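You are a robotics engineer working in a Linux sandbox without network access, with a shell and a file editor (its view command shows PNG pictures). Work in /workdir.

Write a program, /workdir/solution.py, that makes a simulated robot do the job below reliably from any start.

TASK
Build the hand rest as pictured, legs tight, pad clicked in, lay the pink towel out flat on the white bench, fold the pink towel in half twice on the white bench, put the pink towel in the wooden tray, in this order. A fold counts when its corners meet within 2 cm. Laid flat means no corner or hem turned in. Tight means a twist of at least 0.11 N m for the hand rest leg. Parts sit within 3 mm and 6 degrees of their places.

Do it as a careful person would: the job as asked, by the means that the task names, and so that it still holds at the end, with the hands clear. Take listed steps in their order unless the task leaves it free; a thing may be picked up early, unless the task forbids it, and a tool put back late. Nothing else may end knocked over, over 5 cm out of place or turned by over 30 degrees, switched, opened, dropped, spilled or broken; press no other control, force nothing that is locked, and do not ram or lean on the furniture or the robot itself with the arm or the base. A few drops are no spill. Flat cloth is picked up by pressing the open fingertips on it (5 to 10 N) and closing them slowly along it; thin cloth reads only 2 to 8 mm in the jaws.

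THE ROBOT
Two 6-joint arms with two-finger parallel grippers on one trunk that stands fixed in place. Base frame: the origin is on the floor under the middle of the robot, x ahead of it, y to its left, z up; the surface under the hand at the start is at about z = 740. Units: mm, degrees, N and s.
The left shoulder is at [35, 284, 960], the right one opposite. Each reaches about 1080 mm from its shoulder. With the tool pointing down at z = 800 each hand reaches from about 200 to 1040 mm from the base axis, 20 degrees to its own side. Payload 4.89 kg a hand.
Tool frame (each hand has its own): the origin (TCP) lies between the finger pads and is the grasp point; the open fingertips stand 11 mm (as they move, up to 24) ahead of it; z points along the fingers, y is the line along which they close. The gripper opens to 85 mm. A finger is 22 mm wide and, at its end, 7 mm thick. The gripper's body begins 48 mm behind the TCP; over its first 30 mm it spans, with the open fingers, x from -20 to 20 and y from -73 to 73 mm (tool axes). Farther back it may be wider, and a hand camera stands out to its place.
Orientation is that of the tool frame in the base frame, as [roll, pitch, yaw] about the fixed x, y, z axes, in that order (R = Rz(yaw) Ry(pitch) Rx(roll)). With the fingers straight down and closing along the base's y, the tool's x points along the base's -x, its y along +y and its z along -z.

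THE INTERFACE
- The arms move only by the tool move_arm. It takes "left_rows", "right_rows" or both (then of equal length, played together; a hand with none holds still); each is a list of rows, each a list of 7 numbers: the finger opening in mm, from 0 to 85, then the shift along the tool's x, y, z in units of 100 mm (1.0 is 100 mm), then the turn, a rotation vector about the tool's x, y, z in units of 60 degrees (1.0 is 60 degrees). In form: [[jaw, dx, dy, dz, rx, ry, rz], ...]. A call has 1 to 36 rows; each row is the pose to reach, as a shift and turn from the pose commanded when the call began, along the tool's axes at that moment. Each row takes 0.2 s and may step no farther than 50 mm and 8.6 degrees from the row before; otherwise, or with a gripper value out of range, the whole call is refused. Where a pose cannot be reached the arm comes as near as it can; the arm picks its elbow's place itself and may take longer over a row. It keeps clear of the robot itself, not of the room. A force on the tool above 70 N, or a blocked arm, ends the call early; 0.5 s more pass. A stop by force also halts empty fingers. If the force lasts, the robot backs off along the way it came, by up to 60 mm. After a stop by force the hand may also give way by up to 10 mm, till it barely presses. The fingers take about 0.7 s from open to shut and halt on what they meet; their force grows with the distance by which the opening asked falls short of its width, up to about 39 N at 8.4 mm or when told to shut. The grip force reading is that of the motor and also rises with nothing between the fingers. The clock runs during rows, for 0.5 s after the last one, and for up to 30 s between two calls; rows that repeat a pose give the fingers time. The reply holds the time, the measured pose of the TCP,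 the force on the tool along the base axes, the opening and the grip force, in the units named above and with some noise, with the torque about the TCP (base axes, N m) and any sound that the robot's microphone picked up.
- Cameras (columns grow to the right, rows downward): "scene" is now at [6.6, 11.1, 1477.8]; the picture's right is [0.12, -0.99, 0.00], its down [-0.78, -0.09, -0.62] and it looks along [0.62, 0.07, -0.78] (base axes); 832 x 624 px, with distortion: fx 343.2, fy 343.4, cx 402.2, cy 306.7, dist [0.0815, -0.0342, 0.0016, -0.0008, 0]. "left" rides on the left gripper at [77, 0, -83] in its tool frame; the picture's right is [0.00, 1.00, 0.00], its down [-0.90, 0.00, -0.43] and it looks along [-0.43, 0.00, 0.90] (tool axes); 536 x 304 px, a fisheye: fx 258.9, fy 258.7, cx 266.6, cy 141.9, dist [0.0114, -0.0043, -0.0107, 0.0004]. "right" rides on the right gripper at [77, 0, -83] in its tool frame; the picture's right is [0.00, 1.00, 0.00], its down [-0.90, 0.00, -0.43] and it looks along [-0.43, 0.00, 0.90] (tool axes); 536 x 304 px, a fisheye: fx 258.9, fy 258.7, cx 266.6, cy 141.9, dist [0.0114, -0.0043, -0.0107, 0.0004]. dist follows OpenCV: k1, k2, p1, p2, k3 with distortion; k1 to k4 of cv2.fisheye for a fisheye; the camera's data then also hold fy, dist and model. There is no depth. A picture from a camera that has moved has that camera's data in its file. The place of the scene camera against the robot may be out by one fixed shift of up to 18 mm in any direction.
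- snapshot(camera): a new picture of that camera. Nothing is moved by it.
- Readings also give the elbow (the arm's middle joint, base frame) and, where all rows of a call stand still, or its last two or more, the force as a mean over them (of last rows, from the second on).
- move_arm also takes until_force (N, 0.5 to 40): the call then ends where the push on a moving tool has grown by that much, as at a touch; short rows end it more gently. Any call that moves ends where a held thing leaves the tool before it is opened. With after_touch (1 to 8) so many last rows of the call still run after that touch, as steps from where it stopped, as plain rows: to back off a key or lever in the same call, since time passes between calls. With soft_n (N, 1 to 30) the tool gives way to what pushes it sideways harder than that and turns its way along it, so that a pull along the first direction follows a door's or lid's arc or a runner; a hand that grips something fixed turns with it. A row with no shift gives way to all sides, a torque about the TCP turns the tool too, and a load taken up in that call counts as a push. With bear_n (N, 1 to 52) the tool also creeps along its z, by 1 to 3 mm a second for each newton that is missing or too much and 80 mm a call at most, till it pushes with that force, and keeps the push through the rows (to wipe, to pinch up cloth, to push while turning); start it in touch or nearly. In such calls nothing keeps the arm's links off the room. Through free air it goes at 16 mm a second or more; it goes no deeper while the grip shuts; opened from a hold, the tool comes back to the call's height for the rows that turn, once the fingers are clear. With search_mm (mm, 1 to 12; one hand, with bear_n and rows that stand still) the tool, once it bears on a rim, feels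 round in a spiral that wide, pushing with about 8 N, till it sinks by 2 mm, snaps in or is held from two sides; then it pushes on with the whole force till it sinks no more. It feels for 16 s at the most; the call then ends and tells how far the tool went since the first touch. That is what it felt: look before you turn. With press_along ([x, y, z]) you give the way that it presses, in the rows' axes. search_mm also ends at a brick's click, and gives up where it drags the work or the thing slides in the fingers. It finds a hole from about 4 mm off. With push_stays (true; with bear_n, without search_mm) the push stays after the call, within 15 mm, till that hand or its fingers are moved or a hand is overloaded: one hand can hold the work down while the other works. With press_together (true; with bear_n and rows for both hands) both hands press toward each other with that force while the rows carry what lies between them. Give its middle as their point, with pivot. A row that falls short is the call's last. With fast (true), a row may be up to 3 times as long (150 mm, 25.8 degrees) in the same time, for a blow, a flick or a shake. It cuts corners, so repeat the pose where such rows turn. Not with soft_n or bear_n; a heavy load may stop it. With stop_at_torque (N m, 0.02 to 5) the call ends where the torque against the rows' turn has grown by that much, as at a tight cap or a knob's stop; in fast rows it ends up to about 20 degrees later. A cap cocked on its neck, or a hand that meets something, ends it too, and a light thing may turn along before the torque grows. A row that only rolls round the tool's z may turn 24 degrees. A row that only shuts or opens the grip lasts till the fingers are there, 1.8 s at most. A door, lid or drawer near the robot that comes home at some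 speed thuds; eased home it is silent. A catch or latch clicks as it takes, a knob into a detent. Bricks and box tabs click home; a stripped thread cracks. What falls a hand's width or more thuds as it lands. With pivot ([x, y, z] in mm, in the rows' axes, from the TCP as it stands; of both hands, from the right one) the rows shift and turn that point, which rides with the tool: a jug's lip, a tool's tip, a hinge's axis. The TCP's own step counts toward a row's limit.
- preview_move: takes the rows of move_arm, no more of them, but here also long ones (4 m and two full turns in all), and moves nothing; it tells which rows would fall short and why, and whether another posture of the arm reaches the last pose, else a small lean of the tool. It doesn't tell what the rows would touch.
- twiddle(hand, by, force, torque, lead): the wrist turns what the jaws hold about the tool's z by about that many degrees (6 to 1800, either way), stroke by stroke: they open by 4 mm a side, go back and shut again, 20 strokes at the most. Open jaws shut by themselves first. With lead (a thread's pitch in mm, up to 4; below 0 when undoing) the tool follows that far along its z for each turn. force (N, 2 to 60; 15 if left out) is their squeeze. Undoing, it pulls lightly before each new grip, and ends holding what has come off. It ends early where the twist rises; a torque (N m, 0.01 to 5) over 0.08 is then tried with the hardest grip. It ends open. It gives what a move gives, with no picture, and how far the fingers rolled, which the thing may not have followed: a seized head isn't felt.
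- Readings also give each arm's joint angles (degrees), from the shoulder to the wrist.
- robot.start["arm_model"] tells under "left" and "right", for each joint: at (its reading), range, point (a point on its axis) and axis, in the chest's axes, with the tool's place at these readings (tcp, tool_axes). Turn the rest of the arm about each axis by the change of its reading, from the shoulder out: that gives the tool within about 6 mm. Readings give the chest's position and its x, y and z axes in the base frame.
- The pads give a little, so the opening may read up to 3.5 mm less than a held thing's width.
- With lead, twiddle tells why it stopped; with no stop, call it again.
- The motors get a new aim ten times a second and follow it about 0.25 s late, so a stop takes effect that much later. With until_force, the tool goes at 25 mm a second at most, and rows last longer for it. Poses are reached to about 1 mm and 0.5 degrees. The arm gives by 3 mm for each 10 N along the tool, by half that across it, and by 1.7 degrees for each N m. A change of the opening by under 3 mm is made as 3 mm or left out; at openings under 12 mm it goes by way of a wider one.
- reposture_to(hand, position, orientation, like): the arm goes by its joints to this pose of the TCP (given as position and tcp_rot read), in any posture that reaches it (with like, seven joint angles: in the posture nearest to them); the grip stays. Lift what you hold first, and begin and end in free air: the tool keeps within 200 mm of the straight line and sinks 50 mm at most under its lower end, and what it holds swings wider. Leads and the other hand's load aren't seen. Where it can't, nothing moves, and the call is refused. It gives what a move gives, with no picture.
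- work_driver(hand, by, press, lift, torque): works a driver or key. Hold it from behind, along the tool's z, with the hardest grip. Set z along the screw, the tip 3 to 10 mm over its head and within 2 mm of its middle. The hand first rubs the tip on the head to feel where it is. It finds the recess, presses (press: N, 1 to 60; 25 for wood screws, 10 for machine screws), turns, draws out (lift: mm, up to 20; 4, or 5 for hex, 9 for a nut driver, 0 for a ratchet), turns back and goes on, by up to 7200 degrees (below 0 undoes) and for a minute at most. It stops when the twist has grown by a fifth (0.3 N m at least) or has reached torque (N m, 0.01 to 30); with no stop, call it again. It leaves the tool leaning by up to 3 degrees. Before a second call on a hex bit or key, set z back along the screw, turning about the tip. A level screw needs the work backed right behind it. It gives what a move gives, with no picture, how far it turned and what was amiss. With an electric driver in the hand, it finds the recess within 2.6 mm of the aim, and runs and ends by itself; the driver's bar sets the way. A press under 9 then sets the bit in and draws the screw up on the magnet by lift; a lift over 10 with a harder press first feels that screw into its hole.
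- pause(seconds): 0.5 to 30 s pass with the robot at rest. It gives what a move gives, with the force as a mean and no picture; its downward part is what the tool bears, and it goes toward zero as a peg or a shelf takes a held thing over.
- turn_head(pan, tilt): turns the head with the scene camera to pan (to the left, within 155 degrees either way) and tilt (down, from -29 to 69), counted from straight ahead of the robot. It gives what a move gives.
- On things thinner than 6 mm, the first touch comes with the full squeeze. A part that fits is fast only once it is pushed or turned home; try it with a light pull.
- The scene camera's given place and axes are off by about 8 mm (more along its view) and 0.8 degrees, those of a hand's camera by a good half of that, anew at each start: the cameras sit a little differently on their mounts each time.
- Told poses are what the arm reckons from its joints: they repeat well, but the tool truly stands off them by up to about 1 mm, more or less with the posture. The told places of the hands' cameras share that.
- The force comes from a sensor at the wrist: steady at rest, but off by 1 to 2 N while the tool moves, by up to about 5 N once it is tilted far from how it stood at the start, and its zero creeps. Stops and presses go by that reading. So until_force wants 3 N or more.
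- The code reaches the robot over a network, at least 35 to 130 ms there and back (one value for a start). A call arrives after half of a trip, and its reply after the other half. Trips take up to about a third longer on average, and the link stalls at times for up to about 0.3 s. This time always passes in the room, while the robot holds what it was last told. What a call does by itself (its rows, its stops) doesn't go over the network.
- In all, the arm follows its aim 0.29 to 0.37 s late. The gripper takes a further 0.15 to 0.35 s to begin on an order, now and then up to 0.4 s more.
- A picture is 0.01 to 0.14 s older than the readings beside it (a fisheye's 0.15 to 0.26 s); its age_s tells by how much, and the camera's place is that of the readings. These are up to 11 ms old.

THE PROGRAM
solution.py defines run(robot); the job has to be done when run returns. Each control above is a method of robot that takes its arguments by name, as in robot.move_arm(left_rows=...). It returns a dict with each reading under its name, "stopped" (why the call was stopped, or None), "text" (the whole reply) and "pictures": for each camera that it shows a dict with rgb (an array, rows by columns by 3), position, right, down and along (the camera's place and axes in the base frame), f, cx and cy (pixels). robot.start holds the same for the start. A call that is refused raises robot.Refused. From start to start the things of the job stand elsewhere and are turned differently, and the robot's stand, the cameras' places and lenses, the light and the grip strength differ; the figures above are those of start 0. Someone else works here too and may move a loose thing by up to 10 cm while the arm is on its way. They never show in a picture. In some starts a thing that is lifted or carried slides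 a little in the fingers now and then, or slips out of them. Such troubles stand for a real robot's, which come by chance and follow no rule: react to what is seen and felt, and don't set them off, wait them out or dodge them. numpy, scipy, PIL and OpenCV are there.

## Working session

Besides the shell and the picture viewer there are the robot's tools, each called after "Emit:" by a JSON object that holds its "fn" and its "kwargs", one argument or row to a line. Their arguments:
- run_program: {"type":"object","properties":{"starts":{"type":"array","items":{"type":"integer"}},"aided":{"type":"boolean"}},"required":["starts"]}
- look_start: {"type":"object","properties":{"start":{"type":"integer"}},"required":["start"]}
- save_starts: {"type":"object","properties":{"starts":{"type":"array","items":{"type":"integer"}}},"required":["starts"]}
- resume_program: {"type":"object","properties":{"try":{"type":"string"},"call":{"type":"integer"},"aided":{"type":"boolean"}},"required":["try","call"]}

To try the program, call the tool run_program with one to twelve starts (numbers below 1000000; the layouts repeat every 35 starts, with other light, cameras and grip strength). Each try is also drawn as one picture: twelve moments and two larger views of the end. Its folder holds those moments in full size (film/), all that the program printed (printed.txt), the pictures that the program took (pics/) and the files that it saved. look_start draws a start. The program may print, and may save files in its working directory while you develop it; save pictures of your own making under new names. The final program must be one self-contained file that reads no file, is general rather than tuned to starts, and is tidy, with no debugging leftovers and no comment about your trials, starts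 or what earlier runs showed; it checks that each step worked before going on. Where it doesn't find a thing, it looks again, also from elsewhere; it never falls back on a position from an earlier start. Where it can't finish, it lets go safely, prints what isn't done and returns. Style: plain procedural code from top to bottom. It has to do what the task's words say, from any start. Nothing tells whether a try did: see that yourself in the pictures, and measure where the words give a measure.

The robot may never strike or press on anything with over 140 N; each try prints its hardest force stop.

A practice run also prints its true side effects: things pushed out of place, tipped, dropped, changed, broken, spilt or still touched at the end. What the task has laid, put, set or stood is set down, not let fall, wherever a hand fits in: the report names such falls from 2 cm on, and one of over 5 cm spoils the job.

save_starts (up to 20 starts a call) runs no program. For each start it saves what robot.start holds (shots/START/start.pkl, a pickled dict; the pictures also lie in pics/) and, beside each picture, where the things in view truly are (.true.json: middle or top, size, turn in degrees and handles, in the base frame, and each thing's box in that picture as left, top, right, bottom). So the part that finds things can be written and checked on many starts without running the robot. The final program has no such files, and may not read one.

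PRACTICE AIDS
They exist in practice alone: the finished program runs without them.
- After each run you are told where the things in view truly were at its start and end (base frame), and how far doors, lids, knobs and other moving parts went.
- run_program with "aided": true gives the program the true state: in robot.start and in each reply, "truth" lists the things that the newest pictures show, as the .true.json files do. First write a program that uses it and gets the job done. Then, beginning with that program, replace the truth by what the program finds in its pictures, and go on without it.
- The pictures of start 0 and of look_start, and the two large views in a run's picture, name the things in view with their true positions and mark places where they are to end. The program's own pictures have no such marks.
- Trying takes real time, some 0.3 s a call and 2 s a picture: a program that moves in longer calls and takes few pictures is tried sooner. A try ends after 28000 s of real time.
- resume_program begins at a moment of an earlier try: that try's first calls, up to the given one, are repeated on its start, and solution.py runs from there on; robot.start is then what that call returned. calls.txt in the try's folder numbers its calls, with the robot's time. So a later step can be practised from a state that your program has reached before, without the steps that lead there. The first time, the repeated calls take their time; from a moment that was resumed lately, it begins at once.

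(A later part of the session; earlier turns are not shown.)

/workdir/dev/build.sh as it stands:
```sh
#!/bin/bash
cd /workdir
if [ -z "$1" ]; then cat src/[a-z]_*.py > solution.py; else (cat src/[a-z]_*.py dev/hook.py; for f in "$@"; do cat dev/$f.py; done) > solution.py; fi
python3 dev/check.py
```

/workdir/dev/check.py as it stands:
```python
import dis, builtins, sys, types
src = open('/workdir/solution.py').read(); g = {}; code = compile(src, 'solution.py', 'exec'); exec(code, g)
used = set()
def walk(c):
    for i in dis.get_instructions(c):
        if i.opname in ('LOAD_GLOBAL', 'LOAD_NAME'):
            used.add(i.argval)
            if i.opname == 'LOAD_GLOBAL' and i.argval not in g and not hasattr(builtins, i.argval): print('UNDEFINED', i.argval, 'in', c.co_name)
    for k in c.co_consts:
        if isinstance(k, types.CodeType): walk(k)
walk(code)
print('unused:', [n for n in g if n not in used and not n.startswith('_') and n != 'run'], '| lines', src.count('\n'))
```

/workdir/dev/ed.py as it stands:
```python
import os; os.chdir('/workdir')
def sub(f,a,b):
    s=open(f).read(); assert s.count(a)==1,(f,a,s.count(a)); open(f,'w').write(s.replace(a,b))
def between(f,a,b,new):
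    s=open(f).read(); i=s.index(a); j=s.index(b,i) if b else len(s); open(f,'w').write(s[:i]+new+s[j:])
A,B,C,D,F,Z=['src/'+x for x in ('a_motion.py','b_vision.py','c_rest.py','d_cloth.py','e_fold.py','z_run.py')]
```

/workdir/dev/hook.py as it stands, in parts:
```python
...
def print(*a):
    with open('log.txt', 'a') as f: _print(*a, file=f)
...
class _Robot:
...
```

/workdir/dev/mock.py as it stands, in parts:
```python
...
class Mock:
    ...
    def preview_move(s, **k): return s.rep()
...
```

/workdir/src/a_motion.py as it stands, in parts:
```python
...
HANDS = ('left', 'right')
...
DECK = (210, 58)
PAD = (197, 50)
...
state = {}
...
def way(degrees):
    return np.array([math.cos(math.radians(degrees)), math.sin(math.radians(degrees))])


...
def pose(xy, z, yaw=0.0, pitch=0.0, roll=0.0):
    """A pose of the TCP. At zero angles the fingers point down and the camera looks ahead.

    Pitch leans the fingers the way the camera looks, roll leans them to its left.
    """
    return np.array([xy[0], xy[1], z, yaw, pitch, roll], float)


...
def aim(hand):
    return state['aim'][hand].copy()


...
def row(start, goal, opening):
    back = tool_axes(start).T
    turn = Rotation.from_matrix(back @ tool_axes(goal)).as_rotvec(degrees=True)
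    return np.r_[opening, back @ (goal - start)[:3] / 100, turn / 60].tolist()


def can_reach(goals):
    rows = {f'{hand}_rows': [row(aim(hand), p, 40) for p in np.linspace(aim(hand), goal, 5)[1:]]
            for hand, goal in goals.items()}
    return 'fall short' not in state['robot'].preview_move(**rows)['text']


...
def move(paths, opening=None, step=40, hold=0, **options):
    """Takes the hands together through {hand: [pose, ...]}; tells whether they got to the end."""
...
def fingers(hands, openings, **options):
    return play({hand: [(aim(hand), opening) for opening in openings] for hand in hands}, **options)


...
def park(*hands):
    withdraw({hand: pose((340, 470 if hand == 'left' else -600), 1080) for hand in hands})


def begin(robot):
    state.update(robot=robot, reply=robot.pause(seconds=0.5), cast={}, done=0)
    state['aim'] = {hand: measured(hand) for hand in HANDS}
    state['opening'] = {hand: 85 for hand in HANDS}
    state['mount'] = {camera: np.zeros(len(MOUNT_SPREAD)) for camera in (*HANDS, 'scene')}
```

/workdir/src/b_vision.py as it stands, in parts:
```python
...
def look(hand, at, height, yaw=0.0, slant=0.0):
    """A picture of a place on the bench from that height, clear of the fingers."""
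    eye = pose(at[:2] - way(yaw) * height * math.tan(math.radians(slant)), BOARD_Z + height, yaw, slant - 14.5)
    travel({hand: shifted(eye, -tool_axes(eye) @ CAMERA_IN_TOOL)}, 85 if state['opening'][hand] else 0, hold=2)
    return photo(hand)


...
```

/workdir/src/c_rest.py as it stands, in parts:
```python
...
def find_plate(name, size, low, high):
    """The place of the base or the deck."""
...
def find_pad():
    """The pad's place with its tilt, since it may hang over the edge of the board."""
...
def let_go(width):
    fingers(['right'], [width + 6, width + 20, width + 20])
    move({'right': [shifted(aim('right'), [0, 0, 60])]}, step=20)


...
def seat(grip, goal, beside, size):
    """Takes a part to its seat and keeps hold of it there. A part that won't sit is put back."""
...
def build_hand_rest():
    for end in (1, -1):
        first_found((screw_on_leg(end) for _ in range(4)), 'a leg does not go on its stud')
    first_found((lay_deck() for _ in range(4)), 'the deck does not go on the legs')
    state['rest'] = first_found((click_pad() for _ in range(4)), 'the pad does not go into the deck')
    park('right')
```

Emit:
{"fn": "run_program", "kwargs": {
  "starts": [144,150,165,174,151,166,173,146,159,147,157,163],
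  "aided": true
}}

```text
start 144: the program ran to its end; ended at 471 s after 146 calls; force stops 0; side effects: none; picture: runs/026_start144/film.png
truly, at the start (base frame, mm): hand rest deck middle [545.0, -197.0, 754.0], turned 0.0 degrees; hand rest leg middle [412.0, -180.0, 780.0], turned -95.0 degrees; hand rest leg middle [364.0, -75.0, 780.0], turned -13.0 degrees; wrist pad middle [429.0, -339.0, 761.0], turned -4.0 degrees; pink towel middle [432.0, 165.0, 768.0], its own corners [[358.0, 259.0, 743.0], [489.0, 191.0, 743.0], [366.0, 64.0, 743.0], [462.0, 239.0, 784.0]], 18% lying open; white bench top [695.0, 140.0, 740.0], turned 90.0 degrees; wooden tray top [504.0, 504.0, 746.0], turned -108.0 degrees; hand rest base middle [545.0, -103.0, 756.0], turned 0.0 degrees; purple work board middle [500.0, -195.0, 747.0], turned -90.0 degrees; wooden tray middle [504.0, 504.0, 754.0], turned -108.0 degrees; leaflet middle [902.0, 418.0, 873.0], turned -100.0 degrees
truly, at the end (base frame, mm): hand rest deck middle [545.0, -104.0, 825.0], turned 0.0 degrees; hand rest leg middle [610.0, -103.0, 792.0], turned -91.0 degrees; hand rest leg middle [480.0, -104.0, 792.0], turned -10.0 degrees; wrist pad middle [545.0, -104.0, 844.0], turned 0.0 degrees; pink towel middle [432.0, 165.0, 768.0], its own corners [[358.0, 259.0, 743.0], [489.0, 191.0, 743.0], [366.0, 64.0, 743.0], [462.0, 239.0, 784.0]], 18% lying open; white bench top [695.0, 140.0, 740.0], turned 90.0 degrees; wooden tray top [504.0, 504.0, 746.0], turned -108.0 degrees; wooden tray middle [504.0, 504.0, 754.0], turned -108.0 degrees
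GIVEUP the pad does not click in

start 150: the program ran to its end; ended at 731 s after 267 calls; force stops 0; side effects: none; picture: runs/026_start150/film.png
truly, at the start (base frame, mm): hand rest deck middle [601.0, -295.0, 754.0], turned 178.0 degrees; hand rest leg middle [588.0, -228.0, 780.0], turned -143.0 degrees; hand rest leg middle [413.0, -252.0, 780.0], turned -141.0 degrees; wrist pad middle [554.0, -391.0, 761.0], turned -168.0 degrees; pink towel middle [484.0, 66.0, 765.0], its own corners [[395.0, 139.0, 743.0], [520.0, 75.0, 742.0], [444.0, -62.0, 743.0], [499.0, 188.0, 744.0]], 25% lying open; white bench top [745.0, 90.0, 740.0], turned 90.0 degrees; wooden tray top [531.0, 380.0, 746.0], turned -66.0 degrees; wooden tray middle [531.0, 380.0, 754.0], turned -66.0 degrees; purple work board middle [550.0, -245.0, 747.0], turned -90.0 degrees; hand rest base middle [595.0, -153.0, 756.0], turned 0.0 degrees
truly, at the end (base frame, mm): hand rest deck middle [595.0, -153.0, 825.0], turned -180.0 degrees; hand rest leg middle [660.0, -153.0, 792.0], turned 79.0 degrees; hand rest leg middle [530.0, -153.0, 792.0], turned -136.0 degrees; wrist pad middle [595.0, -153.0, 843.0], turned -180.0 degrees; pink towel middle [537.0, 371.0, 760.0], its own corners [[435.0, 391.0, 775.0], [438.0, 370.0, 749.0], [429.0, 379.0, 749.0], [424.0, 387.0, 763.0]], 26% lying open; white bench top [745.0, 90.0, 740.0], turned 90.0 degrees; wooden tray top [531.0, 380.0, 746.0], turned -66.0 degrees; wooden tray middle [531.0, 380.0, 754.0], turned -66.0 degrees

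start 165: the program ran to its end; ended at 853 s after 336 calls; force stops 0; side effects: none; picture: runs/026_start165/film.png
truly, at the start (base frame, mm): hand rest deck middle [595.0, -147.0, 754.0], turned 0.0 degrees; hand rest leg middle [413.0, -123.0, 780.0], turned -123.0 degrees; hand rest leg middle [409.0, -28.0, 780.0], turned 66.0 degrees; wrist pad middle [597.0, -289.0, 761.0], turned 6.0 degrees; pink towel middle [556.0, 214.0, 767.0], its own corners [[488.0, 317.0, 743.0], [614.0, 225.0, 743.0], [474.0, 164.0, 743.0], [550.0, 330.0, 754.0]], 21% lying open; white bench top [745.0, 190.0, 740.0], turned 90.0 degrees; wooden tray top [534.0, 546.0, 746.0], turned -67.0 degrees; hand rest base middle [595.0, -53.0, 756.0], turned 0.0 degrees; purple work board middle [550.0, -145.0, 747.0], turned -90.0 degrees; wooden tray middle [534.0, 546.0, 754.0], turned -67.0 degrees; leaflet middle [941.0, 549.0, 873.0], turned -90.0 degrees
truly, at the end (base frame, mm): hand rest deck middle [595.0, -52.0, 825.0], turned 0.0 degrees; hand rest leg middle [660.0, -53.0, 792.0], turned -120.0 degrees; hand rest leg middle [530.0, -53.0, 792.0], turned 70.0 degrees; wrist pad middle [595.0, -52.0, 843.0], turned 0.0 degrees; pink towel middle [539.0, 533.0, 759.0], its own corners [[420.0, 552.0, 758.0], [428.0, 553.0, 753.0], [433.0, 548.0, 749.0], [436.0, 554.0, 772.0]], 26% lying open; white bench top [745.0, 190.0, 740.0], turned 90.0 degrees; wooden tray top [534.0, 546.0, 746.0], turned -67.0 degrees; wooden tray middle [534.0, 546.0, 754.0], turned -67.0 degrees

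start 174: the program ran to its end; ended at 491 s after 150 calls; force stops 0; side effects: none; picture: runs/026_start174/film.png
truly, at the start (base frame, mm): hand rest deck middle [545.0, -247.0, 754.0], turned 0.0 degrees; hand rest leg middle [354.0, -295.0, 780.0], turned -7.0 degrees; hand rest leg middle [374.0, -138.0, 780.0], turned -148.0 degrees; wrist pad middle [594.0, -387.0, 761.0], turned -8.0 degrees; pink towel middle [519.0, 76.0, 768.0], its own corners [[433.0, 141.0, 743.0], [558.0, 82.0, 742.0], [485.0, -42.0, 743.0], [520.0, 197.0, 743.0]], 20% lying open; white bench top [695.0, 90.0, 740.0], turned 90.0 degrees; wooden tray top [484.0, 389.0, 746.0], turned -82.0 degrees; purple work board middle [500.0, -245.0, 747.0], turned -90.0 degrees; leaflet middle [814.0, 441.0, 873.0], turned -97.0 degrees; hand rest base middle [545.0, -153.0, 756.0], turned 0.0 degrees; wooden tray middle [484.0, 389.0, 754.0], turned -82.0 degrees
truly, at the end (base frame, mm): hand rest deck middle [543.0, -152.0, 825.0], turned 0.0 degrees; hand rest leg middle [608.0, -152.0, 792.0], turned -3.0 degrees; hand rest leg middle [478.0, -151.0, 792.0], turned -146.0 degrees; wrist pad middle [542.0, -152.0, 844.0], turned 0.0 degrees; pink towel middle [519.0, 76.0, 768.0], its own corners [[433.0, 141.0, 743.0], [558.0, 82.0, 742.0], [485.0, -42.0, 743.0], [520.0, 197.0, 743.0]], 20% lying open; white bench top [695.0, 90.0, 740.0], turned 90.0 degrees; wooden tray top [484.0, 389.0, 746.0], turned -82.0 degrees; wooden tray middle [484.0, 389.0, 754.0], turned -82.0 degrees
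GIVEUP the pad does not click in

start 151: the program ran to its end; ended at 434 s after 137 calls; force stops 0; side effects: none; picture: runs/026_start151/film.png
truly, at the start (base frame, mm): hand rest deck middle [645.0, -197.0, 754.0], turned 0.0 degrees; hand rest leg middle [511.0, -119.0, 780.0], turned -100.0 degrees; hand rest leg middle [489.0, -174.0, 780.0], turned -60.0 degrees; wrist pad middle [675.0, -333.0, 762.0], turned -45.0 degrees; pink towel middle [576.0, 175.0, 765.0], its own corners [[497.0, 269.0, 743.0], [617.0, 181.0, 742.0], [491.0, 105.0, 743.0], [613.0, 286.0, 744.0]], 24% lying open; white bench top [795.0, 140.0, 740.0], turned 90.0 degrees; wooden tray top [610.0, 483.0, 746.0], turned -85.0 degrees; hand rest base middle [645.0, -103.0, 756.0], turned 0.0 degrees; purple work board middle [600.0, -195.0, 747.0], turned -90.0 degrees; wooden tray middle [610.0, 483.0, 754.0], turned -85.0 degrees
truly, at the end (base frame, mm): hand rest deck middle [645.0, -103.0, 825.0], turned 0.0 degrees; hand rest leg middle [710.0, -103.0, 792.0], turned -97.0 degrees; hand rest leg middle [580.0, -103.0, 792.0], turned -56.0 degrees; wrist pad middle [645.0, -103.0, 844.0], turned 0.0 degrees; pink towel middle [576.0, 175.0, 765.0], its own corners [[497.0, 269.0, 743.0], [617.0, 181.0, 742.0], [491.0, 105.0, 743.0], [613.0, 286.0, 744.0]], 24% lying open; white bench top [795.0, 140.0, 740.0], turned 90.0 degrees; wooden tray top [610.0, 483.0, 746.0], turned -85.0 degrees; wooden tray middle [610.0, 483.0, 754.0], turned -85.0 degrees
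GIVEUP the pad does not click in

start 166: the program ran to its end; ended at 545 s after 172 calls; force stops 0; side effects: none; picture: runs/026_start166/film.png
truly, at the start (base frame, mm): hand rest deck middle [495.0, -247.0, 754.0], turned 0.0 degrees; hand rest leg middle [295.0, -221.0, 780.0], turned 85.0 degrees; hand rest leg middle [296.0, -127.0, 780.0], turned 15.0 degrees; wrist pad middle [387.0, -383.0, 762.0], turned -144.0 degrees; pink towel middle [434.0, 118.0, 764.0], its own corners [[357.0, 209.0, 743.0], [473.0, 125.0, 742.0], [371.0, 25.0, 743.0], [476.0, 221.0, 745.0]], 21% lying open; white bench top [645.0, 90.0, 740.0], turned 90.0 degrees; wooden tray top [419.0, 452.0, 746.0], turned -94.0 degrees; leaflet middle [820.0, 435.0, 873.0], turned -98.0 degrees; purple work board middle [450.0, -245.0, 747.0], turned -90.0 degrees; hand rest base middle [495.0, -153.0, 756.0], turned 0.0 degrees; wooden tray middle [419.0, 452.0, 754.0], turned -94.0 degrees
truly, at the end (base frame, mm): hand rest deck middle [495.0, -153.0, 825.0], turned 0.0 degrees; hand rest leg middle [560.0, -152.0, 792.0], turned 85.0 degrees; hand rest leg middle [430.0, -153.0, 792.0], turned 19.0 degrees; wrist pad middle [496.0, -153.0, 844.0], turned -180.0 degrees; pink towel middle [434.0, 118.0, 764.0], its own corners [[357.0, 209.0, 743.0], [473.0, 125.0, 742.0], [371.0, 25.0, 743.0], [476.0, 221.0, 745.0]], 21% lying open; white bench top [645.0, 90.0, 740.0], turned 90.0 degrees; wooden tray top [419.0, 452.0, 746.0], turned -94.0 degrees; wooden tray middle [419.0, 452.0, 754.0], turned -94.0 degrees
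GIVEUP the pad does not click in

start 173: the program ran to its end; ended at 931 s after 364 calls; force stops 0; side effects: none; picture: runs/026_start173/film.png
truly, at the start (base frame, mm): hand rest deck middle [595.0, -297.0, 754.0], turned 0.0 degrees; hand rest leg middle [421.0, -182.0, 780.0], turned -60.0 degrees; hand rest leg middle [468.0, -233.0, 780.0], turned 174.0 degrees; wrist pad middle [579.0, -436.0, 762.0], turned 39.0 degrees; pink towel middle [553.0, 22.0, 770.0], its own corners [[468.0, 98.0, 743.0], [607.0, 48.0, 743.0], [479.0, -71.0, 744.0], [522.0, 147.0, 749.0]], 19% lying open; white bench top [745.0, 40.0, 740.0], turned 90.0 degrees; wooden tray top [498.0, 409.0, 746.0], turned -89.0 degrees; purple work board middle [550.0, -295.0, 747.0], turned -90.0 degrees; hand rest base middle [595.0, -203.0, 756.0], turned 0.0 degrees; wooden tray middle [498.0, 409.0, 754.0], turned -89.0 degrees
truly, at the end (base frame, mm): hand rest deck middle [595.0, -205.0, 825.0], turned -2.0 degrees; hand rest leg middle [530.0, -203.0, 792.0], turned -58.0 degrees; hand rest leg middle [660.0, -207.0, 792.0], turned 176.0 degrees; wrist pad middle [595.0, -205.0, 843.0], turned -1.0 degrees; pink towel middle [497.0, 397.0, 760.0], its own corners [[415.0, 440.0, 749.0], [408.0, 452.0, 785.0], [392.0, 453.0, 765.0], [405.0, 448.0, 763.0]], 26% lying open; white bench top [745.0, 40.0, 740.0], turned 90.0 degrees; wooden tray top [498.0, 409.0, 746.0], turned -89.0 degrees; wooden tray middle [498.0, 409.0, 754.0], turned -89.0 degrees

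start 146: the program ran to its end; ended at 259 s after 110 calls; force stops 0; side effects: none; picture: runs/026_start146/film.png
truly, at the start (base frame, mm): hand rest deck middle [445.0, -297.0, 754.0], turned 0.0 degrees; hand rest leg middle [232.0, -243.0, 780.0], turned 58.0 degrees; hand rest leg middle [305.0, -206.0, 780.0], turned 95.0 degrees; wrist pad middle [445.0, -385.0, 762.0], turned 0.0 degrees; pink towel middle [386.0, 30.0, 765.0], its own corners [[301.0, 115.0, 743.0], [424.0, 39.0, 742.0], [307.0, -58.0, 745.0], [421.0, 144.0, 745.0]], 24% lying open; white bench top [595.0, 40.0, 740.0], turned 90.0 degrees; wooden tray top [381.0, 307.0, 746.0], turned -79.0 degrees; leaflet middle [805.0, 363.0, 873.0], turned -84.0 degrees; wooden tray middle [381.0, 307.0, 754.0], turned -79.0 degrees; hand rest base middle [445.0, -203.0, 756.0], turned 0.0 degrees; purple work board middle [400.0, -295.0, 747.0], turned -90.0 degrees
truly, at the end (base frame, mm): hand rest deck middle [445.0, -297.0, 754.0], turned 0.0 degrees; hand rest leg middle [232.0, -243.0, 780.0], turned 58.0 degrees; hand rest leg middle [510.0, -203.0, 792.0], turned 98.0 degrees; wrist pad middle [445.0, -385.0, 762.0], turned 0.0 degrees; pink towel middle [386.0, 30.0, 765.0], its own corners [[301.0, 115.0, 743.0], [424.0, 39.0, 742.0], [307.0, -58.0, 745.0], [421.0, 144.0, 745.0]], 24% lying open; white bench top [595.0, 40.0, 740.0], turned 90.0 degrees; wooden tray top [381.0, 307.0, 746.0], turned -79.0 degrees; wooden tray middle [381.0, 307.0, 754.0], turned -79.0 degrees
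GIVEUP no loose leg is in sight

start 159: the program ran to its end; ended at 758 s after 287 calls; force stops 0; side effects: none; picture: runs/026_start159/film.png
truly, at the start (base frame, mm): hand rest deck middle [364.0, -250.0, 754.0], turned -2.0 degrees; hand rest leg middle [262.0, -175.0, 780.0], turned -169.0 degrees; hand rest leg middle [321.0, -160.0, 780.0], turned -83.0 degrees; wrist pad middle [445.0, -335.0, 762.0], turned 0.0 degrees; pink towel middle [423.0, 82.0, 766.0], its own corners [[356.0, 181.0, 743.0], [481.0, 95.0, 743.0], [333.0, -25.0, 749.0], [467.0, 195.0, 743.0]], 23% lying open; white bench top [595.0, 90.0, 740.0], turned 90.0 degrees; wooden tray top [399.0, 386.0, 746.0], turned -62.0 degrees; leaflet middle [718.0, 432.0, 873.0], turned -99.0 degrees; hand rest base middle [445.0, -153.0, 756.0], turned 0.0 degrees; purple work board middle [400.0, -245.0, 747.0], turned -90.0 degrees; wooden tray middle [399.0, 386.0, 754.0], turned -62.0 degrees
truly, at the end (base frame, mm): hand rest deck middle [445.0, -156.0, 825.0], turned -1.0 degrees; hand rest leg middle [379.0, -155.0, 792.0], turned -167.0 degrees; hand rest leg middle [509.0, -157.0, 792.0], turned -81.0 degrees; wrist pad middle [445.0, -156.0, 843.0], turned -1.0 degrees; pink towel middle [402.0, 383.0, 758.0], its own corners [[284.0, 386.0, 751.0], [286.0, 393.0, 763.0], [297.0, 399.0, 768.0], [297.0, 388.0, 749.0]], 27% lying open; white bench top [595.0, 90.0, 740.0], turned 90.0 degrees; wooden tray top [399.0, 386.0, 746.0], turned -62.0 degrees; wooden tray middle [399.0, 386.0, 754.0], turned -62.0 degrees

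start 147: the program ran to its end; ended at 1003 s after 428 calls; force stops 0; side effects: none; picture: runs/026_start147/film.png
truly, at the start (base frame, mm): hand rest deck middle [645.0, -297.0, 754.0], turned 0.0 degrees; hand rest leg middle [502.0, -219.0, 780.0], turned -153.0 degrees; hand rest leg middle [444.0, -267.0, 780.0], turned 40.0 degrees; wrist pad middle [645.0, -385.0, 762.0], turned 0.0 degrees; pink towel middle [614.0, 59.0, 762.0], its own corners [[537.0, 137.0, 743.0], [641.0, 63.0, 742.0], [548.0, -57.0, 743.0], [649.0, 188.0, 744.0]], 27% lying open; white bench top [795.0, 40.0, 740.0], turned 90.0 degrees; wooden tray top [583.0, 401.0, 746.0], turned -83.0 degrees; purple work board middle [600.0, -295.0, 747.0], turned -90.0 degrees; hand rest base middle [645.0, -203.0, 756.0], turned 0.0 degrees; wooden tray middle [583.0, 401.0, 754.0], turned -83.0 degrees
truly, at the end (base frame, mm): hand rest deck middle [646.0, -202.0, 825.0], turned 0.0 degrees; hand rest leg middle [580.0, -202.0, 792.0], turned -148.0 degrees; hand rest leg middle [710.0, -202.0, 792.0], turned 44.0 degrees; wrist pad middle [646.0, -202.0, 843.0], turned 0.0 degrees; pink towel middle [591.0, 403.0, 759.0], its own corners [[482.0, 436.0, 754.0], [484.0, 437.0, 763.0], [497.0, 444.0, 770.0], [487.0, 433.0, 749.0]], 26% lying open; white bench top [795.0, 40.0, 740.0], turned 90.0 degrees; wooden tray top [583.0, 401.0, 746.0], turned -83.0 degrees; wooden tray middle [583.0, 401.0, 754.0], turned -83.0 degrees

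start 157: the program ran to its end; ended at 832 s after 324 calls; force stops 0; side effects: none; picture: runs/026_start157/film.png
truly, at the start (base frame, mm): hand rest deck middle [495.0, -147.0, 754.0], turned 0.0 degrees; hand rest leg middle [308.0, -49.0, 780.0], turned -2.0 degrees; hand rest leg middle [369.0, -24.0, 780.0], turned 76.0 degrees; wrist pad middle [472.0, -241.0, 762.0], turned 177.0 degrees; pink towel middle [450.0, 228.0, 768.0], its own corners [[386.0, 324.0, 743.0], [511.0, 234.0, 743.0], [354.0, 156.0, 761.0], [461.0, 354.0, 749.0]], 21% lying open; white bench top [645.0, 190.0, 740.0], turned 90.0 degrees; wooden tray top [459.0, 530.0, 746.0], turned -113.0 degrees; hand rest base middle [495.0, -53.0, 756.0], turned 0.0 degrees; leaflet middle [800.0, 539.0, 873.0], turned -90.0 degrees; purple work board middle [450.0, -145.0, 747.0], turned -90.0 degrees; wooden tray middle [459.0, 530.0, 754.0], turned -113.0 degrees
truly, at the end (base frame, mm): hand rest deck middle [492.0, -53.0, 825.0], turned 0.0 degrees; hand rest leg middle [428.0, -53.0, 792.0], turned 2.0 degrees; hand rest leg middle [558.0, -53.0, 792.0], turned 80.0 degrees; wrist pad middle [492.0, -53.0, 843.0], turned -180.0 degrees; pink towel middle [458.0, 521.0, 759.0], its own corners [[378.0, 611.0, 758.0], [389.0, 606.0, 755.0], [390.0, 601.0, 749.0], [394.0, 609.0, 772.0]], 26% lying open; white bench top [645.0, 190.0, 740.0], turned 90.0 degrees; wooden tray top [459.0, 530.0, 746.0], turned -113.0 degrees; wooden tray middle [459.0, 530.0, 754.0], turned -113.0 degrees

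start 163: the program ran to its end; ended at 727 s after 265 calls; force stops 0; side effects: none; picture: runs/026_start163/film.png
truly, at the start (base frame, mm): hand rest deck middle [545.0, -147.0, 754.0], turned 0.0 degrees; hand rest leg middle [362.0, -190.0, 780.0], turned 177.0 degrees; hand rest leg middle [408.0, -155.0, 780.0], turned 34.0 degrees; wrist pad middle [545.0, -235.0, 762.0], turned 0.0 degrees; pink towel middle [460.0, 219.0, 767.0], its own corners [[372.0, 290.0, 743.0], [492.0, 223.0, 742.0], [419.0, 97.0, 744.0], [494.0, 312.0, 744.0]], 21% lying open; white bench top [695.0, 190.0, 740.0], turned 90.0 degrees; wooden tray top [497.0, 481.0, 746.0], turned -81.0 degrees; hand rest base middle [545.0, -53.0, 756.0], turned 0.0 degrees; purple work board middle [500.0, -145.0, 747.0], turned -90.0 degrees; wooden tray middle [497.0, 481.0, 754.0], turned -81.0 degrees; leaflet middle [895.0, 437.0, 873.0], turned -88.0 degrees
truly, at the end (base frame, mm): hand rest deck middle [544.0, -53.0, 825.0], turned 0.0 degrees; hand rest leg middle [480.0, -54.0, 792.0], turned -180.0 degrees; hand rest leg middle [610.0, -53.0, 792.0], turned 35.0 degrees; wrist pad middle [544.0, -53.0, 843.0], turned 0.0 degrees; pink towel middle [506.0, 476.0, 759.0], its own corners [[407.0, 527.0, 753.0], [397.0, 519.0, 762.0], [412.0, 522.0, 768.0], [406.0, 517.0, 749.0]], 26% lying open; white bench top [695.0, 190.0, 740.0], turned 90.0 degrees; wooden tray top [497.0, 481.0, 746.0], turned -81.0 degrees; wooden tray middle [497.0, 481.0, 754.0], turned -81.0 degrees
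```

```bash
cd /workdir; bash dev/R 026
```

```text
## 144 spans: 
variant {pick: -15, tl: 0, lean1: 30}
GIVEUP ~~~~~~~~~^^^^^^^^^^^^^^^^^^^^^^^^^^^^^^^^^^^^^^^^^^^^^^^^^^^^^^^^^^^^^^^^^^^^^^
    raise RuntimeError(the pad does not click in)
RuntimeError: the pad does not click in
## 146 spans: 
variant {pick: -15, tl: 15, lean1: 42}
GIVEUP ^^^^^^^^^^^^^^^^^^^^^^^^^^^^^^^^
    raise RuntimeError(no loose leg is in sight)
RuntimeError: no loose leg is in sight
## 147 spans: 310 223 344 219 378 215 185 243 
variant {pick: -15, tl: 15, lean1: 42}
      #230 t634 {} l [762.7,85.3,919.2] F[-0.4,1.0,-0.2] w39.9 r [442.8,84.2,919.0] F[0.6,1.0,0.0] w40.3 stopped in row 17 (left hand): the arm was blocked (arm near the other arm); the comm
f=0 383x280 s7 open1.0 top748
f=1 383x145 s9 open0.52 top763 FOLD1 [1,9,5] [-1,4,6] vis [0,6,6,4]
f=2 194x144 s8 open0.26 top772 ROSS spread 16 [[2,8,4],[3,1,21],[15,4,24]] slid [8,-10]
f=2 187x131 s13 open0.26 top782 TRAY spread 17 [[-4,4,5],[-2,5,14],[13,8,21]] off [6,-4] 8
## 150 spans: 451 228 
variant {pick: -15, tl: 15, lean1: 30}
f=0 381x278 s7 open1.0 top749
f=1 383x143 s12 open0.51 top768 FOLD1 [-1,10,3] [-4,6,4] vis [-2,7,2,4]
f=2 193x145 s9 open0.27 top772 ROSS spread 15 [[0,10,4],[-6,11,17],[8,6,22]] slid [1,-12]
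f=2 182x138 s11 open0.26 top788 TRAY spread 22 [[-4,12,0],[-4,22,14],[7,20,26]] off [3,-13] 3
## 151 spans: 
variant {pick: -15, tl: 0, lean1: 30}
GIVEUP ~~~~~~~~~^^^^^^^^^^^^^^^^^^^^^^^^^^^^^^^^^^^^^^^^^^^^^^^^^^^^^^^^^^^^^^^^^^^^^^
    raise RuntimeError(the pad does not click in)
RuntimeError: the pad does not click in
## 157 spans: 433 233 220 247 
variant {pick: -15, tl: 0, lean1: 42}
f=0 382x279 s8 open1.0 top749
f=1 383x141 s13 open0.51 top767 FOLD1 [3,5,8] [2,0,12] vis [-2,3,5,-1]
f=2 198x145 s16 open0.27 top779 ROSS spread 18 [[4,6,7],[-8,7,12],[10,9,25]] slid [-2,-11]
f=2 193x135 s14 open0.26 top781 TRAY spread 16 [[-2,5,6],[-14,6,9],[2,9,23]] off [-2,-12] 7
## 159 spans: 409 226 
variant {pick: 0, tl: 0, lean1: 42}
f=0 383x280 s7 open1.0 top748
f=1 384x142 s9 open0.52 top769 FOLD1 [-1,7,5] [-2,6,9] vis [-2,2,4,3]
f=2 192x143 s12 open0.26 top771 ROSS spread 15 [[-1,7,6],[-9,-1,19],[4,-7,25]] slid [-2,-13]
f=2 195x134 s14 open0.27 top777 TRAY spread 18 [[-12,5,2],[-7,10,14],[6,9,19]] off [-0,-3] 3
## 163 spans: 451 223 
variant {pick: 0, tl: 15, lean1: 42}
f=0 383x279 s8 open1.0 top748
f=1 382x144 s13 open0.52 top772 FOLD1 [-1,7,5] [-2,4,5] vis [-1,3,4,3]
f=2 199x143 s12 open0.26 top770 ROSS spread 16 [[-1,7,5],[-13,-4,20],[3,-6,22]] slid [-1,-13]
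f=2 192x134 s14 open0.26 top781 TRAY spread 15 [[3,10,4],[-8,4,13],[7,4,19]] off [8,-10] 2
## 165 spans: 0 228 402 221 
variant {pick: 0, tl: 0, lean1: 30}
      #177 t547 {} l [507.9,305.1,802.0] F[0.3,0.1,-0.8] w3.6 r [491.8,157.6,801.4] F[0.4,-1.5,0.0] w0.0 stopped in row 3 (right hand): the held thing left the tool; the commanded pose is no
f=0 383x277 s10 open1.0 top748
f=1 384x142 s11 open0.51 top766 FOLD1 [3,9,5] [0,9,11] vis [-0,5,6,7]
f=2 202x142 s15 open0.27 top773 ROSS spread 22 [[3,9,5],[-18,3,4],[-2,-3,24]] slid [5,-10]
f=2 190x137 s13 open0.26 top781 TRAY spread 16 [[-2,7,4],[-10,9,9],[5,4,23]] off [-3,-16] 3
## 166 spans: 
variant {pick: 0, tl: 15, lean1: 30}
      #140 t468 {} r [425.6,-298.7,908.1] F[-0.1,-0.4,-0.2] w12.7 stopped in row 7 (right hand): the held thing left the tool; the commanded pose is now the measured one heard: thud
GIVEUP ~~~~~~~~~^^^^^^^^^^^^^^^^^^^^^^^^^^^^^^^^^^^^^^^^^^^^^^^^^^^^^^^^^^^^^^^^^^^^^^
    raise RuntimeError(the pad does not click in)
RuntimeError: the pad does not click in
## 173 spans: 269 219 220 191 241 
variant {pick: -15, tl: 0, lean1: 42}
f=0 382x281 s6 open1.0 top748
f=1 386x145 s11 open0.52 top763 FOLD1 [3,5,5] [3,-3,6] vis [-2,3,8,1]
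f=1 386x144 s11 open0.51 top763 ROSS spread 379 [[3,5,5],[379,2,7],[378,0,1]] slid [12,-8]
f=2 200x145 s19 open0.27 top774 ROSS spread 22 [[4,5,5],[-18,7,6],[-4,2,23]] slid [15,-18]
f=2 187x138 s13 open0.26 top786 TRAY spread 26 [[-9,9,14],[-21,16,16],[-5,13,36]] off [-3,-17] 7
## 174 spans: 
variant {pick: -15, tl: 15, lean1: 30}
GIVEUP ~~~~~~~~~^^^^^^^^^^^^^^^^^^^^^^^^^^^^^^^^^^^^^^^^^^^^^^^^^^^^^^^^^^^^^^^^^^^^^^
    raise RuntimeError(the pad does not click in)
RuntimeError: the pad does not click in
```

```bash
cd /workdir; for s in 144 151 150 163; do echo "## $s"; bash dev/L 026_start$s 190 | sed -n '/^lay_deck/,$p' | grep -v "^match\|^fit\|Traceback" | sed -n '/^grasp/,/click_pad\|GIVEUP/p' | head -24; done; echo "## 146";  bash dev/L 026_start146 150 | sed -n '/^screw_on_leg/,$p' | head -16
```

```text
## 144
grasp ([426.1,-339.9,768.8,-3.4,0.2,0.0] (197 50)) -> True
TRUE wrist pad [546.0, -105.0, 899.0] 12.0 10
TRUE wrist pad [547.0, -105.0, 852.0] 12.0 10
#139 t454 {'until_force': 4} r [544.1,-105.4,861.3] F[-0.3,-0.3,0.9] w53.3 row18 TOUCH
touch_down ([544.0,-105.3,866.0,12.4,0.0,0.0] 50 42) -> -4.70
TRUE wrist pad [546.0, -106.0, 862.0] 0.0 10
TRUE hand rest deck [545.0, -104.0, 826.0] 0.0 6
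TRUE wrist pad [547.0, -106.0, 849.0] 0.0 9
#141 t458 {'until_force': 4} r [544.3,-105.5,858.4] F[1.0,-0.7,3.2] w52.9 row7 TOUCH
touch_down ([544.0,-105.3,857.3,0.4,0.0,0.0] 50 14) -> 1.10
seat ([426.1,-339.9,768.8,-3.4,0.2,0.0] [544.0,-105.3,862.0,0.4,0.0,0.0] [544.0,-105.3,866.0,12.4,0.0,0.0] (197 50)) -> True
TRUE wrist pad [547.0, -105.0, 847.0] 1.0 2
#142 t460 {'bear_n': 28} r [544.2,-104.4,854.0] F[-2.2,-1.6,26.9] w50.3 
#143 t462 {'bear_n': 36} r [544.3,-104.3,854.0] F[-3.9,-2.4,34.2] w50.3 
TRUE wrist pad [545.0, -104.0, 844.0] 0.0 0
RESULT GIVEUP ~~~~~~~~~^^^^^^^^^^^^^^^^^^^^^^^^^^^^^^^^^^^^^^^^^^^^^^^^^^^^^^^^^^^^^^^^^^^^^^
## 151
grasp ([673.3,-331.9,774.0,-44.4,-2.8,0.0] (197 50)) -> True
TRUE wrist pad [647.0, -104.0, 895.0] 12.0 3
TRUE hand rest deck [645.0, -104.0, 826.0] 0.0 2
TRUE wrist pad [647.0, -104.0, 850.0] 12.0 3
#130 t417 {'until_force': 4} r [644.6,-104.4,862.1] F[-1.0,0.3,0.5] w50.5 row17 TOUCH
touch_down ([645.1,-104.7,866.0,11.9,0.0,0.0] 50 42) -> -3.90
TRUE wrist pad [647.0, -105.0, 860.0] 0.0 3
TRUE wrist pad [648.0, -105.0, 846.0] 0.0 3
#132 t421 {'until_force': 4} r [645.3,-105.0,858.5] F[-1.6,0.3,0.8] w50.5 row7 TOUCH
touch_down ([645.1,-104.7,858.1,-0.1,0.0,0.0] 50 14) -> 0.40
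seat ([673.3,-331.9,774.0,-44.4,-2.8,0.0] [645.1,-104.7,862.0,-0.1,0.0,0.0] [645.1,-104.7,866.0,11.9,0.0,0.0] (197 50)) -> True
TRUE wrist pad [648.0, -104.0, 845.0] 0.0 1
#133 t423 {'bear_n': 28} r [645.4,-104.2,856.5] F[-7.5,1.4,26.8] w50.2 
#134 t425 {'bear_n': 36} r [645.5,-103.9,856.1] F[-9.3,-0.3,34.3] w50.2 
TRUE wrist pad [645.0, -103.0, 844.0] 0.0 0
RESULT GIVEUP ~~~~~~~~~^^^^^^^^^^^^^^^^^^^^^^^^^^^^^^^^^^^^^^^^^^^^^^^^^^^^^^^^^^^^^^^^^^^^^^
## 150
grasp ([556.3,-390.3,776.6,12.4,0.8,0.0] (197 50)) -> True
TRUE wrist pad [590.0, -154.0, 892.0] -168.0 7
TRUE hand rest deck [594.0, -153.0, 826.0] -180.0 6
TRUE wrist pad [591.0, -154.0, 851.0] -168.0 7
#133 t448 {'until_force': 4} r [593.5,-154.0,866.4] F[0.7,0.1,0.8] w51.6 row17 TOUCH
touch_down ([593.6,-153.1,866.0,12.3,0.0,0.0] 50 42) -> 0.40
TRUE wrist pad [591.0, -152.0, 860.0] -180.0 7
TRUE wrist pad [591.0, -153.0, 849.0] -180.0 6
#135 t452 {'until_force': 4} r [593.3,-152.9,865.2] F[1.8,0.4,-0.3] w51.6 row7 TOUCH
touch_down ([593.6,-153.1,862.4,0.3,0.0,0.0] 50 14) -> 2.80
TRUE hand rest deck [595.0, -153.0, 826.0] -180.0 3
TRUE wrist pad [595.0, -155.0, 845.0] -180.0 3
#136 t461 {'bear_n': 9, 'search_mm': 5} r [597.9,-154.5,860.3] F[-1.2,2.2,0.8] w50.8 row3 it sank and bears again, or is held from two sides
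seat ([556.3,-390.3,776.6,12.4,0.8,0.0] [593.6,-153.1,862.0,0.3,0.0,0.0] [593.6,-153.1,866.0,12.3,0.0,0.0] (197 50)) -> True
TRUE wrist pad [595.0, -153.0, 843.0] -180.0 0
#138 t464 {'bear_n': 28} r [597.9,-153.1,856.7] F[-9.6,4.4,26.6] w50.0  heard: snap
click_pad () -> [593.6,-153.1,0.3]
## 163
grasp ([546.6,-235.2,777.5,0.2,-0.5,0.0] (197 50)) -> True
TRUE wrist pad [543.0, -54.0, 892.0] 12.0 0
TRUE wrist pad [543.0, -54.0, 849.0] 12.0 0
#131 t458 {'until_force': 4} r [544.6,-54.1,865.1] F[0.3,0.0,0.2] w50.0 row17 TOUCH
touch_down ([544.1,-53.7,866.0,12.7,0.0,0.0] 50 42) -> -0.90
TRUE wrist pad [543.0, -54.0, 859.0] 0.0 0
TRUE wrist pad [544.0, -54.0, 845.0] 0.0 0
#133 t462 {'until_force': 4} r [545.3,-53.9,860.8] F[1.5,-0.1,-0.6] w50.0 row7 TOUCH
touch_down ([544.1,-53.7,861.1,0.7,0.0,0.0] 50 14) -> -0.30
seat ([546.6,-235.2,777.5,0.2,-0.5,0.0] [544.1,-53.7,862.0,0.7,0.0,0.0] [544.1,-53.7,866.0,12.7,0.0,0.0] (197 50)) -> True
TRUE wrist pad [544.0, -53.0, 843.0] 0.0 0
#134 t464 {'bear_n': 28} r [545.5,-53.5,858.9] F[-0.7,-2.0,27.2] w50.0  heard: snap
click_pad () -> [544.1,-53.7,0.7]
## 146
screw_on_leg (1) -> [509.7,-203.9]
match_block (  (210 58)) -> ([444.8,-298.9,0.0] 0.9375972)
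match_block (  (190 66)) -> ([444.8,-205.9,0.0] 0.911313)
fit (  [444.8,-205.9,0.0] yellowness) -> ([444.8,-203.9,-0.3] 0.94)
spot_legs () -> ([229.8,-244.9])
fit (  [229.8,-244.9,0.0] yellowness) -> ([231.6,-243.9,1.9] 1.00)
can_reach ({right:[184.8,-244.9,795.0,0.0,0.0,0.0]}) -> False
can_reach ({right:[195.3,-273.8,795.0,40.0,0.0,0.0]}) -> False
can_reach ({right:[195.3,-216.0,795.0,-40.0,0.0,0.0]}) -> False
can_reach ({right:[229.8,-289.9,795.0,90.0,0.0,0.0]}) -> False
fit (  [229.8,-244.9,0.0] yellowness) -> ([231.4,-244.5,-2.6] 1.00)
can_reach ({right:[184.8,-244.9,795.0,0.0,0.0,0.0]}) -> False
can_reach ({right:[195.3,-273.8,795.0,40.0,0.0,0.0]}) -> False
can_reach ({right:[195.3,-216.0,795.0,-40.0,0.0,0.0]}) -> False
can_reach ({right:[229.8,-289.9,795.0,90.0,0.0,0.0]}) -> False
spot_legs () -> ([229.8,-244.9])
```

```bash
cd /workdir; python3 - <<'E'
exec(open('dev/ed.py').read())
between(C, "def click_pad(", "def build_hand_rest(", '''def press_till_click():
    """Presses down, then once more while feeling round; tells whether it clicked."""
    pushes = ({'bear_n': 28}, {'bear_n': 32, 'search_mm': 4})
    return any('snap' in fingers(['right'], [0] * 8, **push)['text'] for push in pushes)


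def click_pad():
    """Presses the pad into the deck's rim till it clicks; gives its place there."""
    deck = find_plate('deck', DECK, 817, 833)
    pad = find_pad()
    on_rim = pose(deck, 866, deck[2] + 12)
    if not seat(pose(pad, 779 + pad[5], pad[2], -pad[3]), pose(deck, 862, deck[2]), on_rim, PAD):
        return None
    clicked = press_till_click()
    let_go(PAD[1])
    if not clicked:
        move({'right': [pose(deck, 915, deck[2])]}, 0, hold=4)
        move({'right': [pose(deck, 875, deck[2])]}, step=4, until_force=5)
        clicked = press_till_click()
        let_go(0)
    if not clicked:
        raise RuntimeError('the pad does not click in')
    return deck


''')
E
cat > dev/x7.py <<'E'
def run(robot):
    begin(_Robot(robot)); state['cast']['right'] = np.ones(3)
    park(*HANDS); leg = np.array([232., -243])
    look('right', leg, 230, 90, 20)
    for back in (0, 20, 45):
        for z in (800, 855, 905):
            print('RESULT', back, z, [(yaw, int(can_reach.__wrapped__({'right': pose(leg - back * way(yaw), z, yaw)}))) for yaw in (-100, -60, 0, 60, 90, 130, 170)])
    for p in (pose(leg, 800, 90), pose(leg - [0, 45], 795, 90), pose(leg - [45, 0], 795, 0)):
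        print('RESULT', robot.preview_move(right_rows=[row(aim('right'), q, 40) for q in np.linspace(aim('right'), p, 5)[1:]])['text'][:500].replace('\n', ' '))
E
bash dev/build.sh x7
```

```text
unused: [] | lines 1084
```

Emit:
{"fn": "run_program", "kwargs": {
  "starts": [146],
  "aided": true
}}

```text
start 146: the program ran to its end; ended at 11 s after 70 calls; force stops 0; side effects: none; picture: runs/027_start146/film.png
truly, at the start (base frame, mm): hand rest deck middle [445.0, -297.0, 754.0], turned 0.0 degrees; hand rest leg middle [232.0, -243.0, 780.0], turned 58.0 degrees; hand rest leg middle [305.0, -206.0, 780.0], turned 95.0 degrees; wrist pad middle [445.0, -385.0, 762.0], turned 0.0 degrees; pink towel middle [386.0, 30.0, 765.0], its own corners [[301.0, 115.0, 743.0], [424.0, 39.0, 742.0], [307.0, -58.0, 745.0], [421.0, 144.0, 745.0]], 24% lying open; white bench top [595.0, 40.0, 740.0], turned 90.0 degrees; wooden tray top [381.0, 307.0, 746.0], turned -79.0 degrees; leaflet middle [805.0, 363.0, 873.0], turned -84.0 degrees; wooden tray middle [381.0, 307.0, 754.0], turned -79.0 degrees; hand rest base middle [445.0, -203.0, 756.0], turned 0.0 degrees; purple work board middle [400.0, -295.0, 747.0], turned -90.0 degrees
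truly, at the end (base frame, mm): hand rest deck middle [445.0, -297.0, 754.0], turned 0.0 degrees; hand rest leg middle [232.0, -243.0, 780.0], turned 58.0 degrees; hand rest leg middle [305.0, -206.0, 780.0], turned 95.0 degrees; wrist pad middle [445.0, -385.0, 762.0], turned 0.0 degrees; pink towel middle [386.0, 30.0, 765.0], its own corners [[301.0, 115.0, 743.0], [424.0, 39.0, 742.0], [307.0, -58.0, 745.0], [421.0, 144.0, 745.0]], 24% lying open; white bench top [595.0, 40.0, 740.0], turned 90.0 degrees; wooden tray top [381.0, 307.0, 746.0], turned -79.0 degrees; purple work board middle [400.0, -295.0, 747.0], turned -90.0 degrees; hand rest base middle [445.0, -203.0, 756.0], turned 0.0 degrees; wooden tray middle [381.0, 307.0, 754.0], turned -79.0 degrees
```

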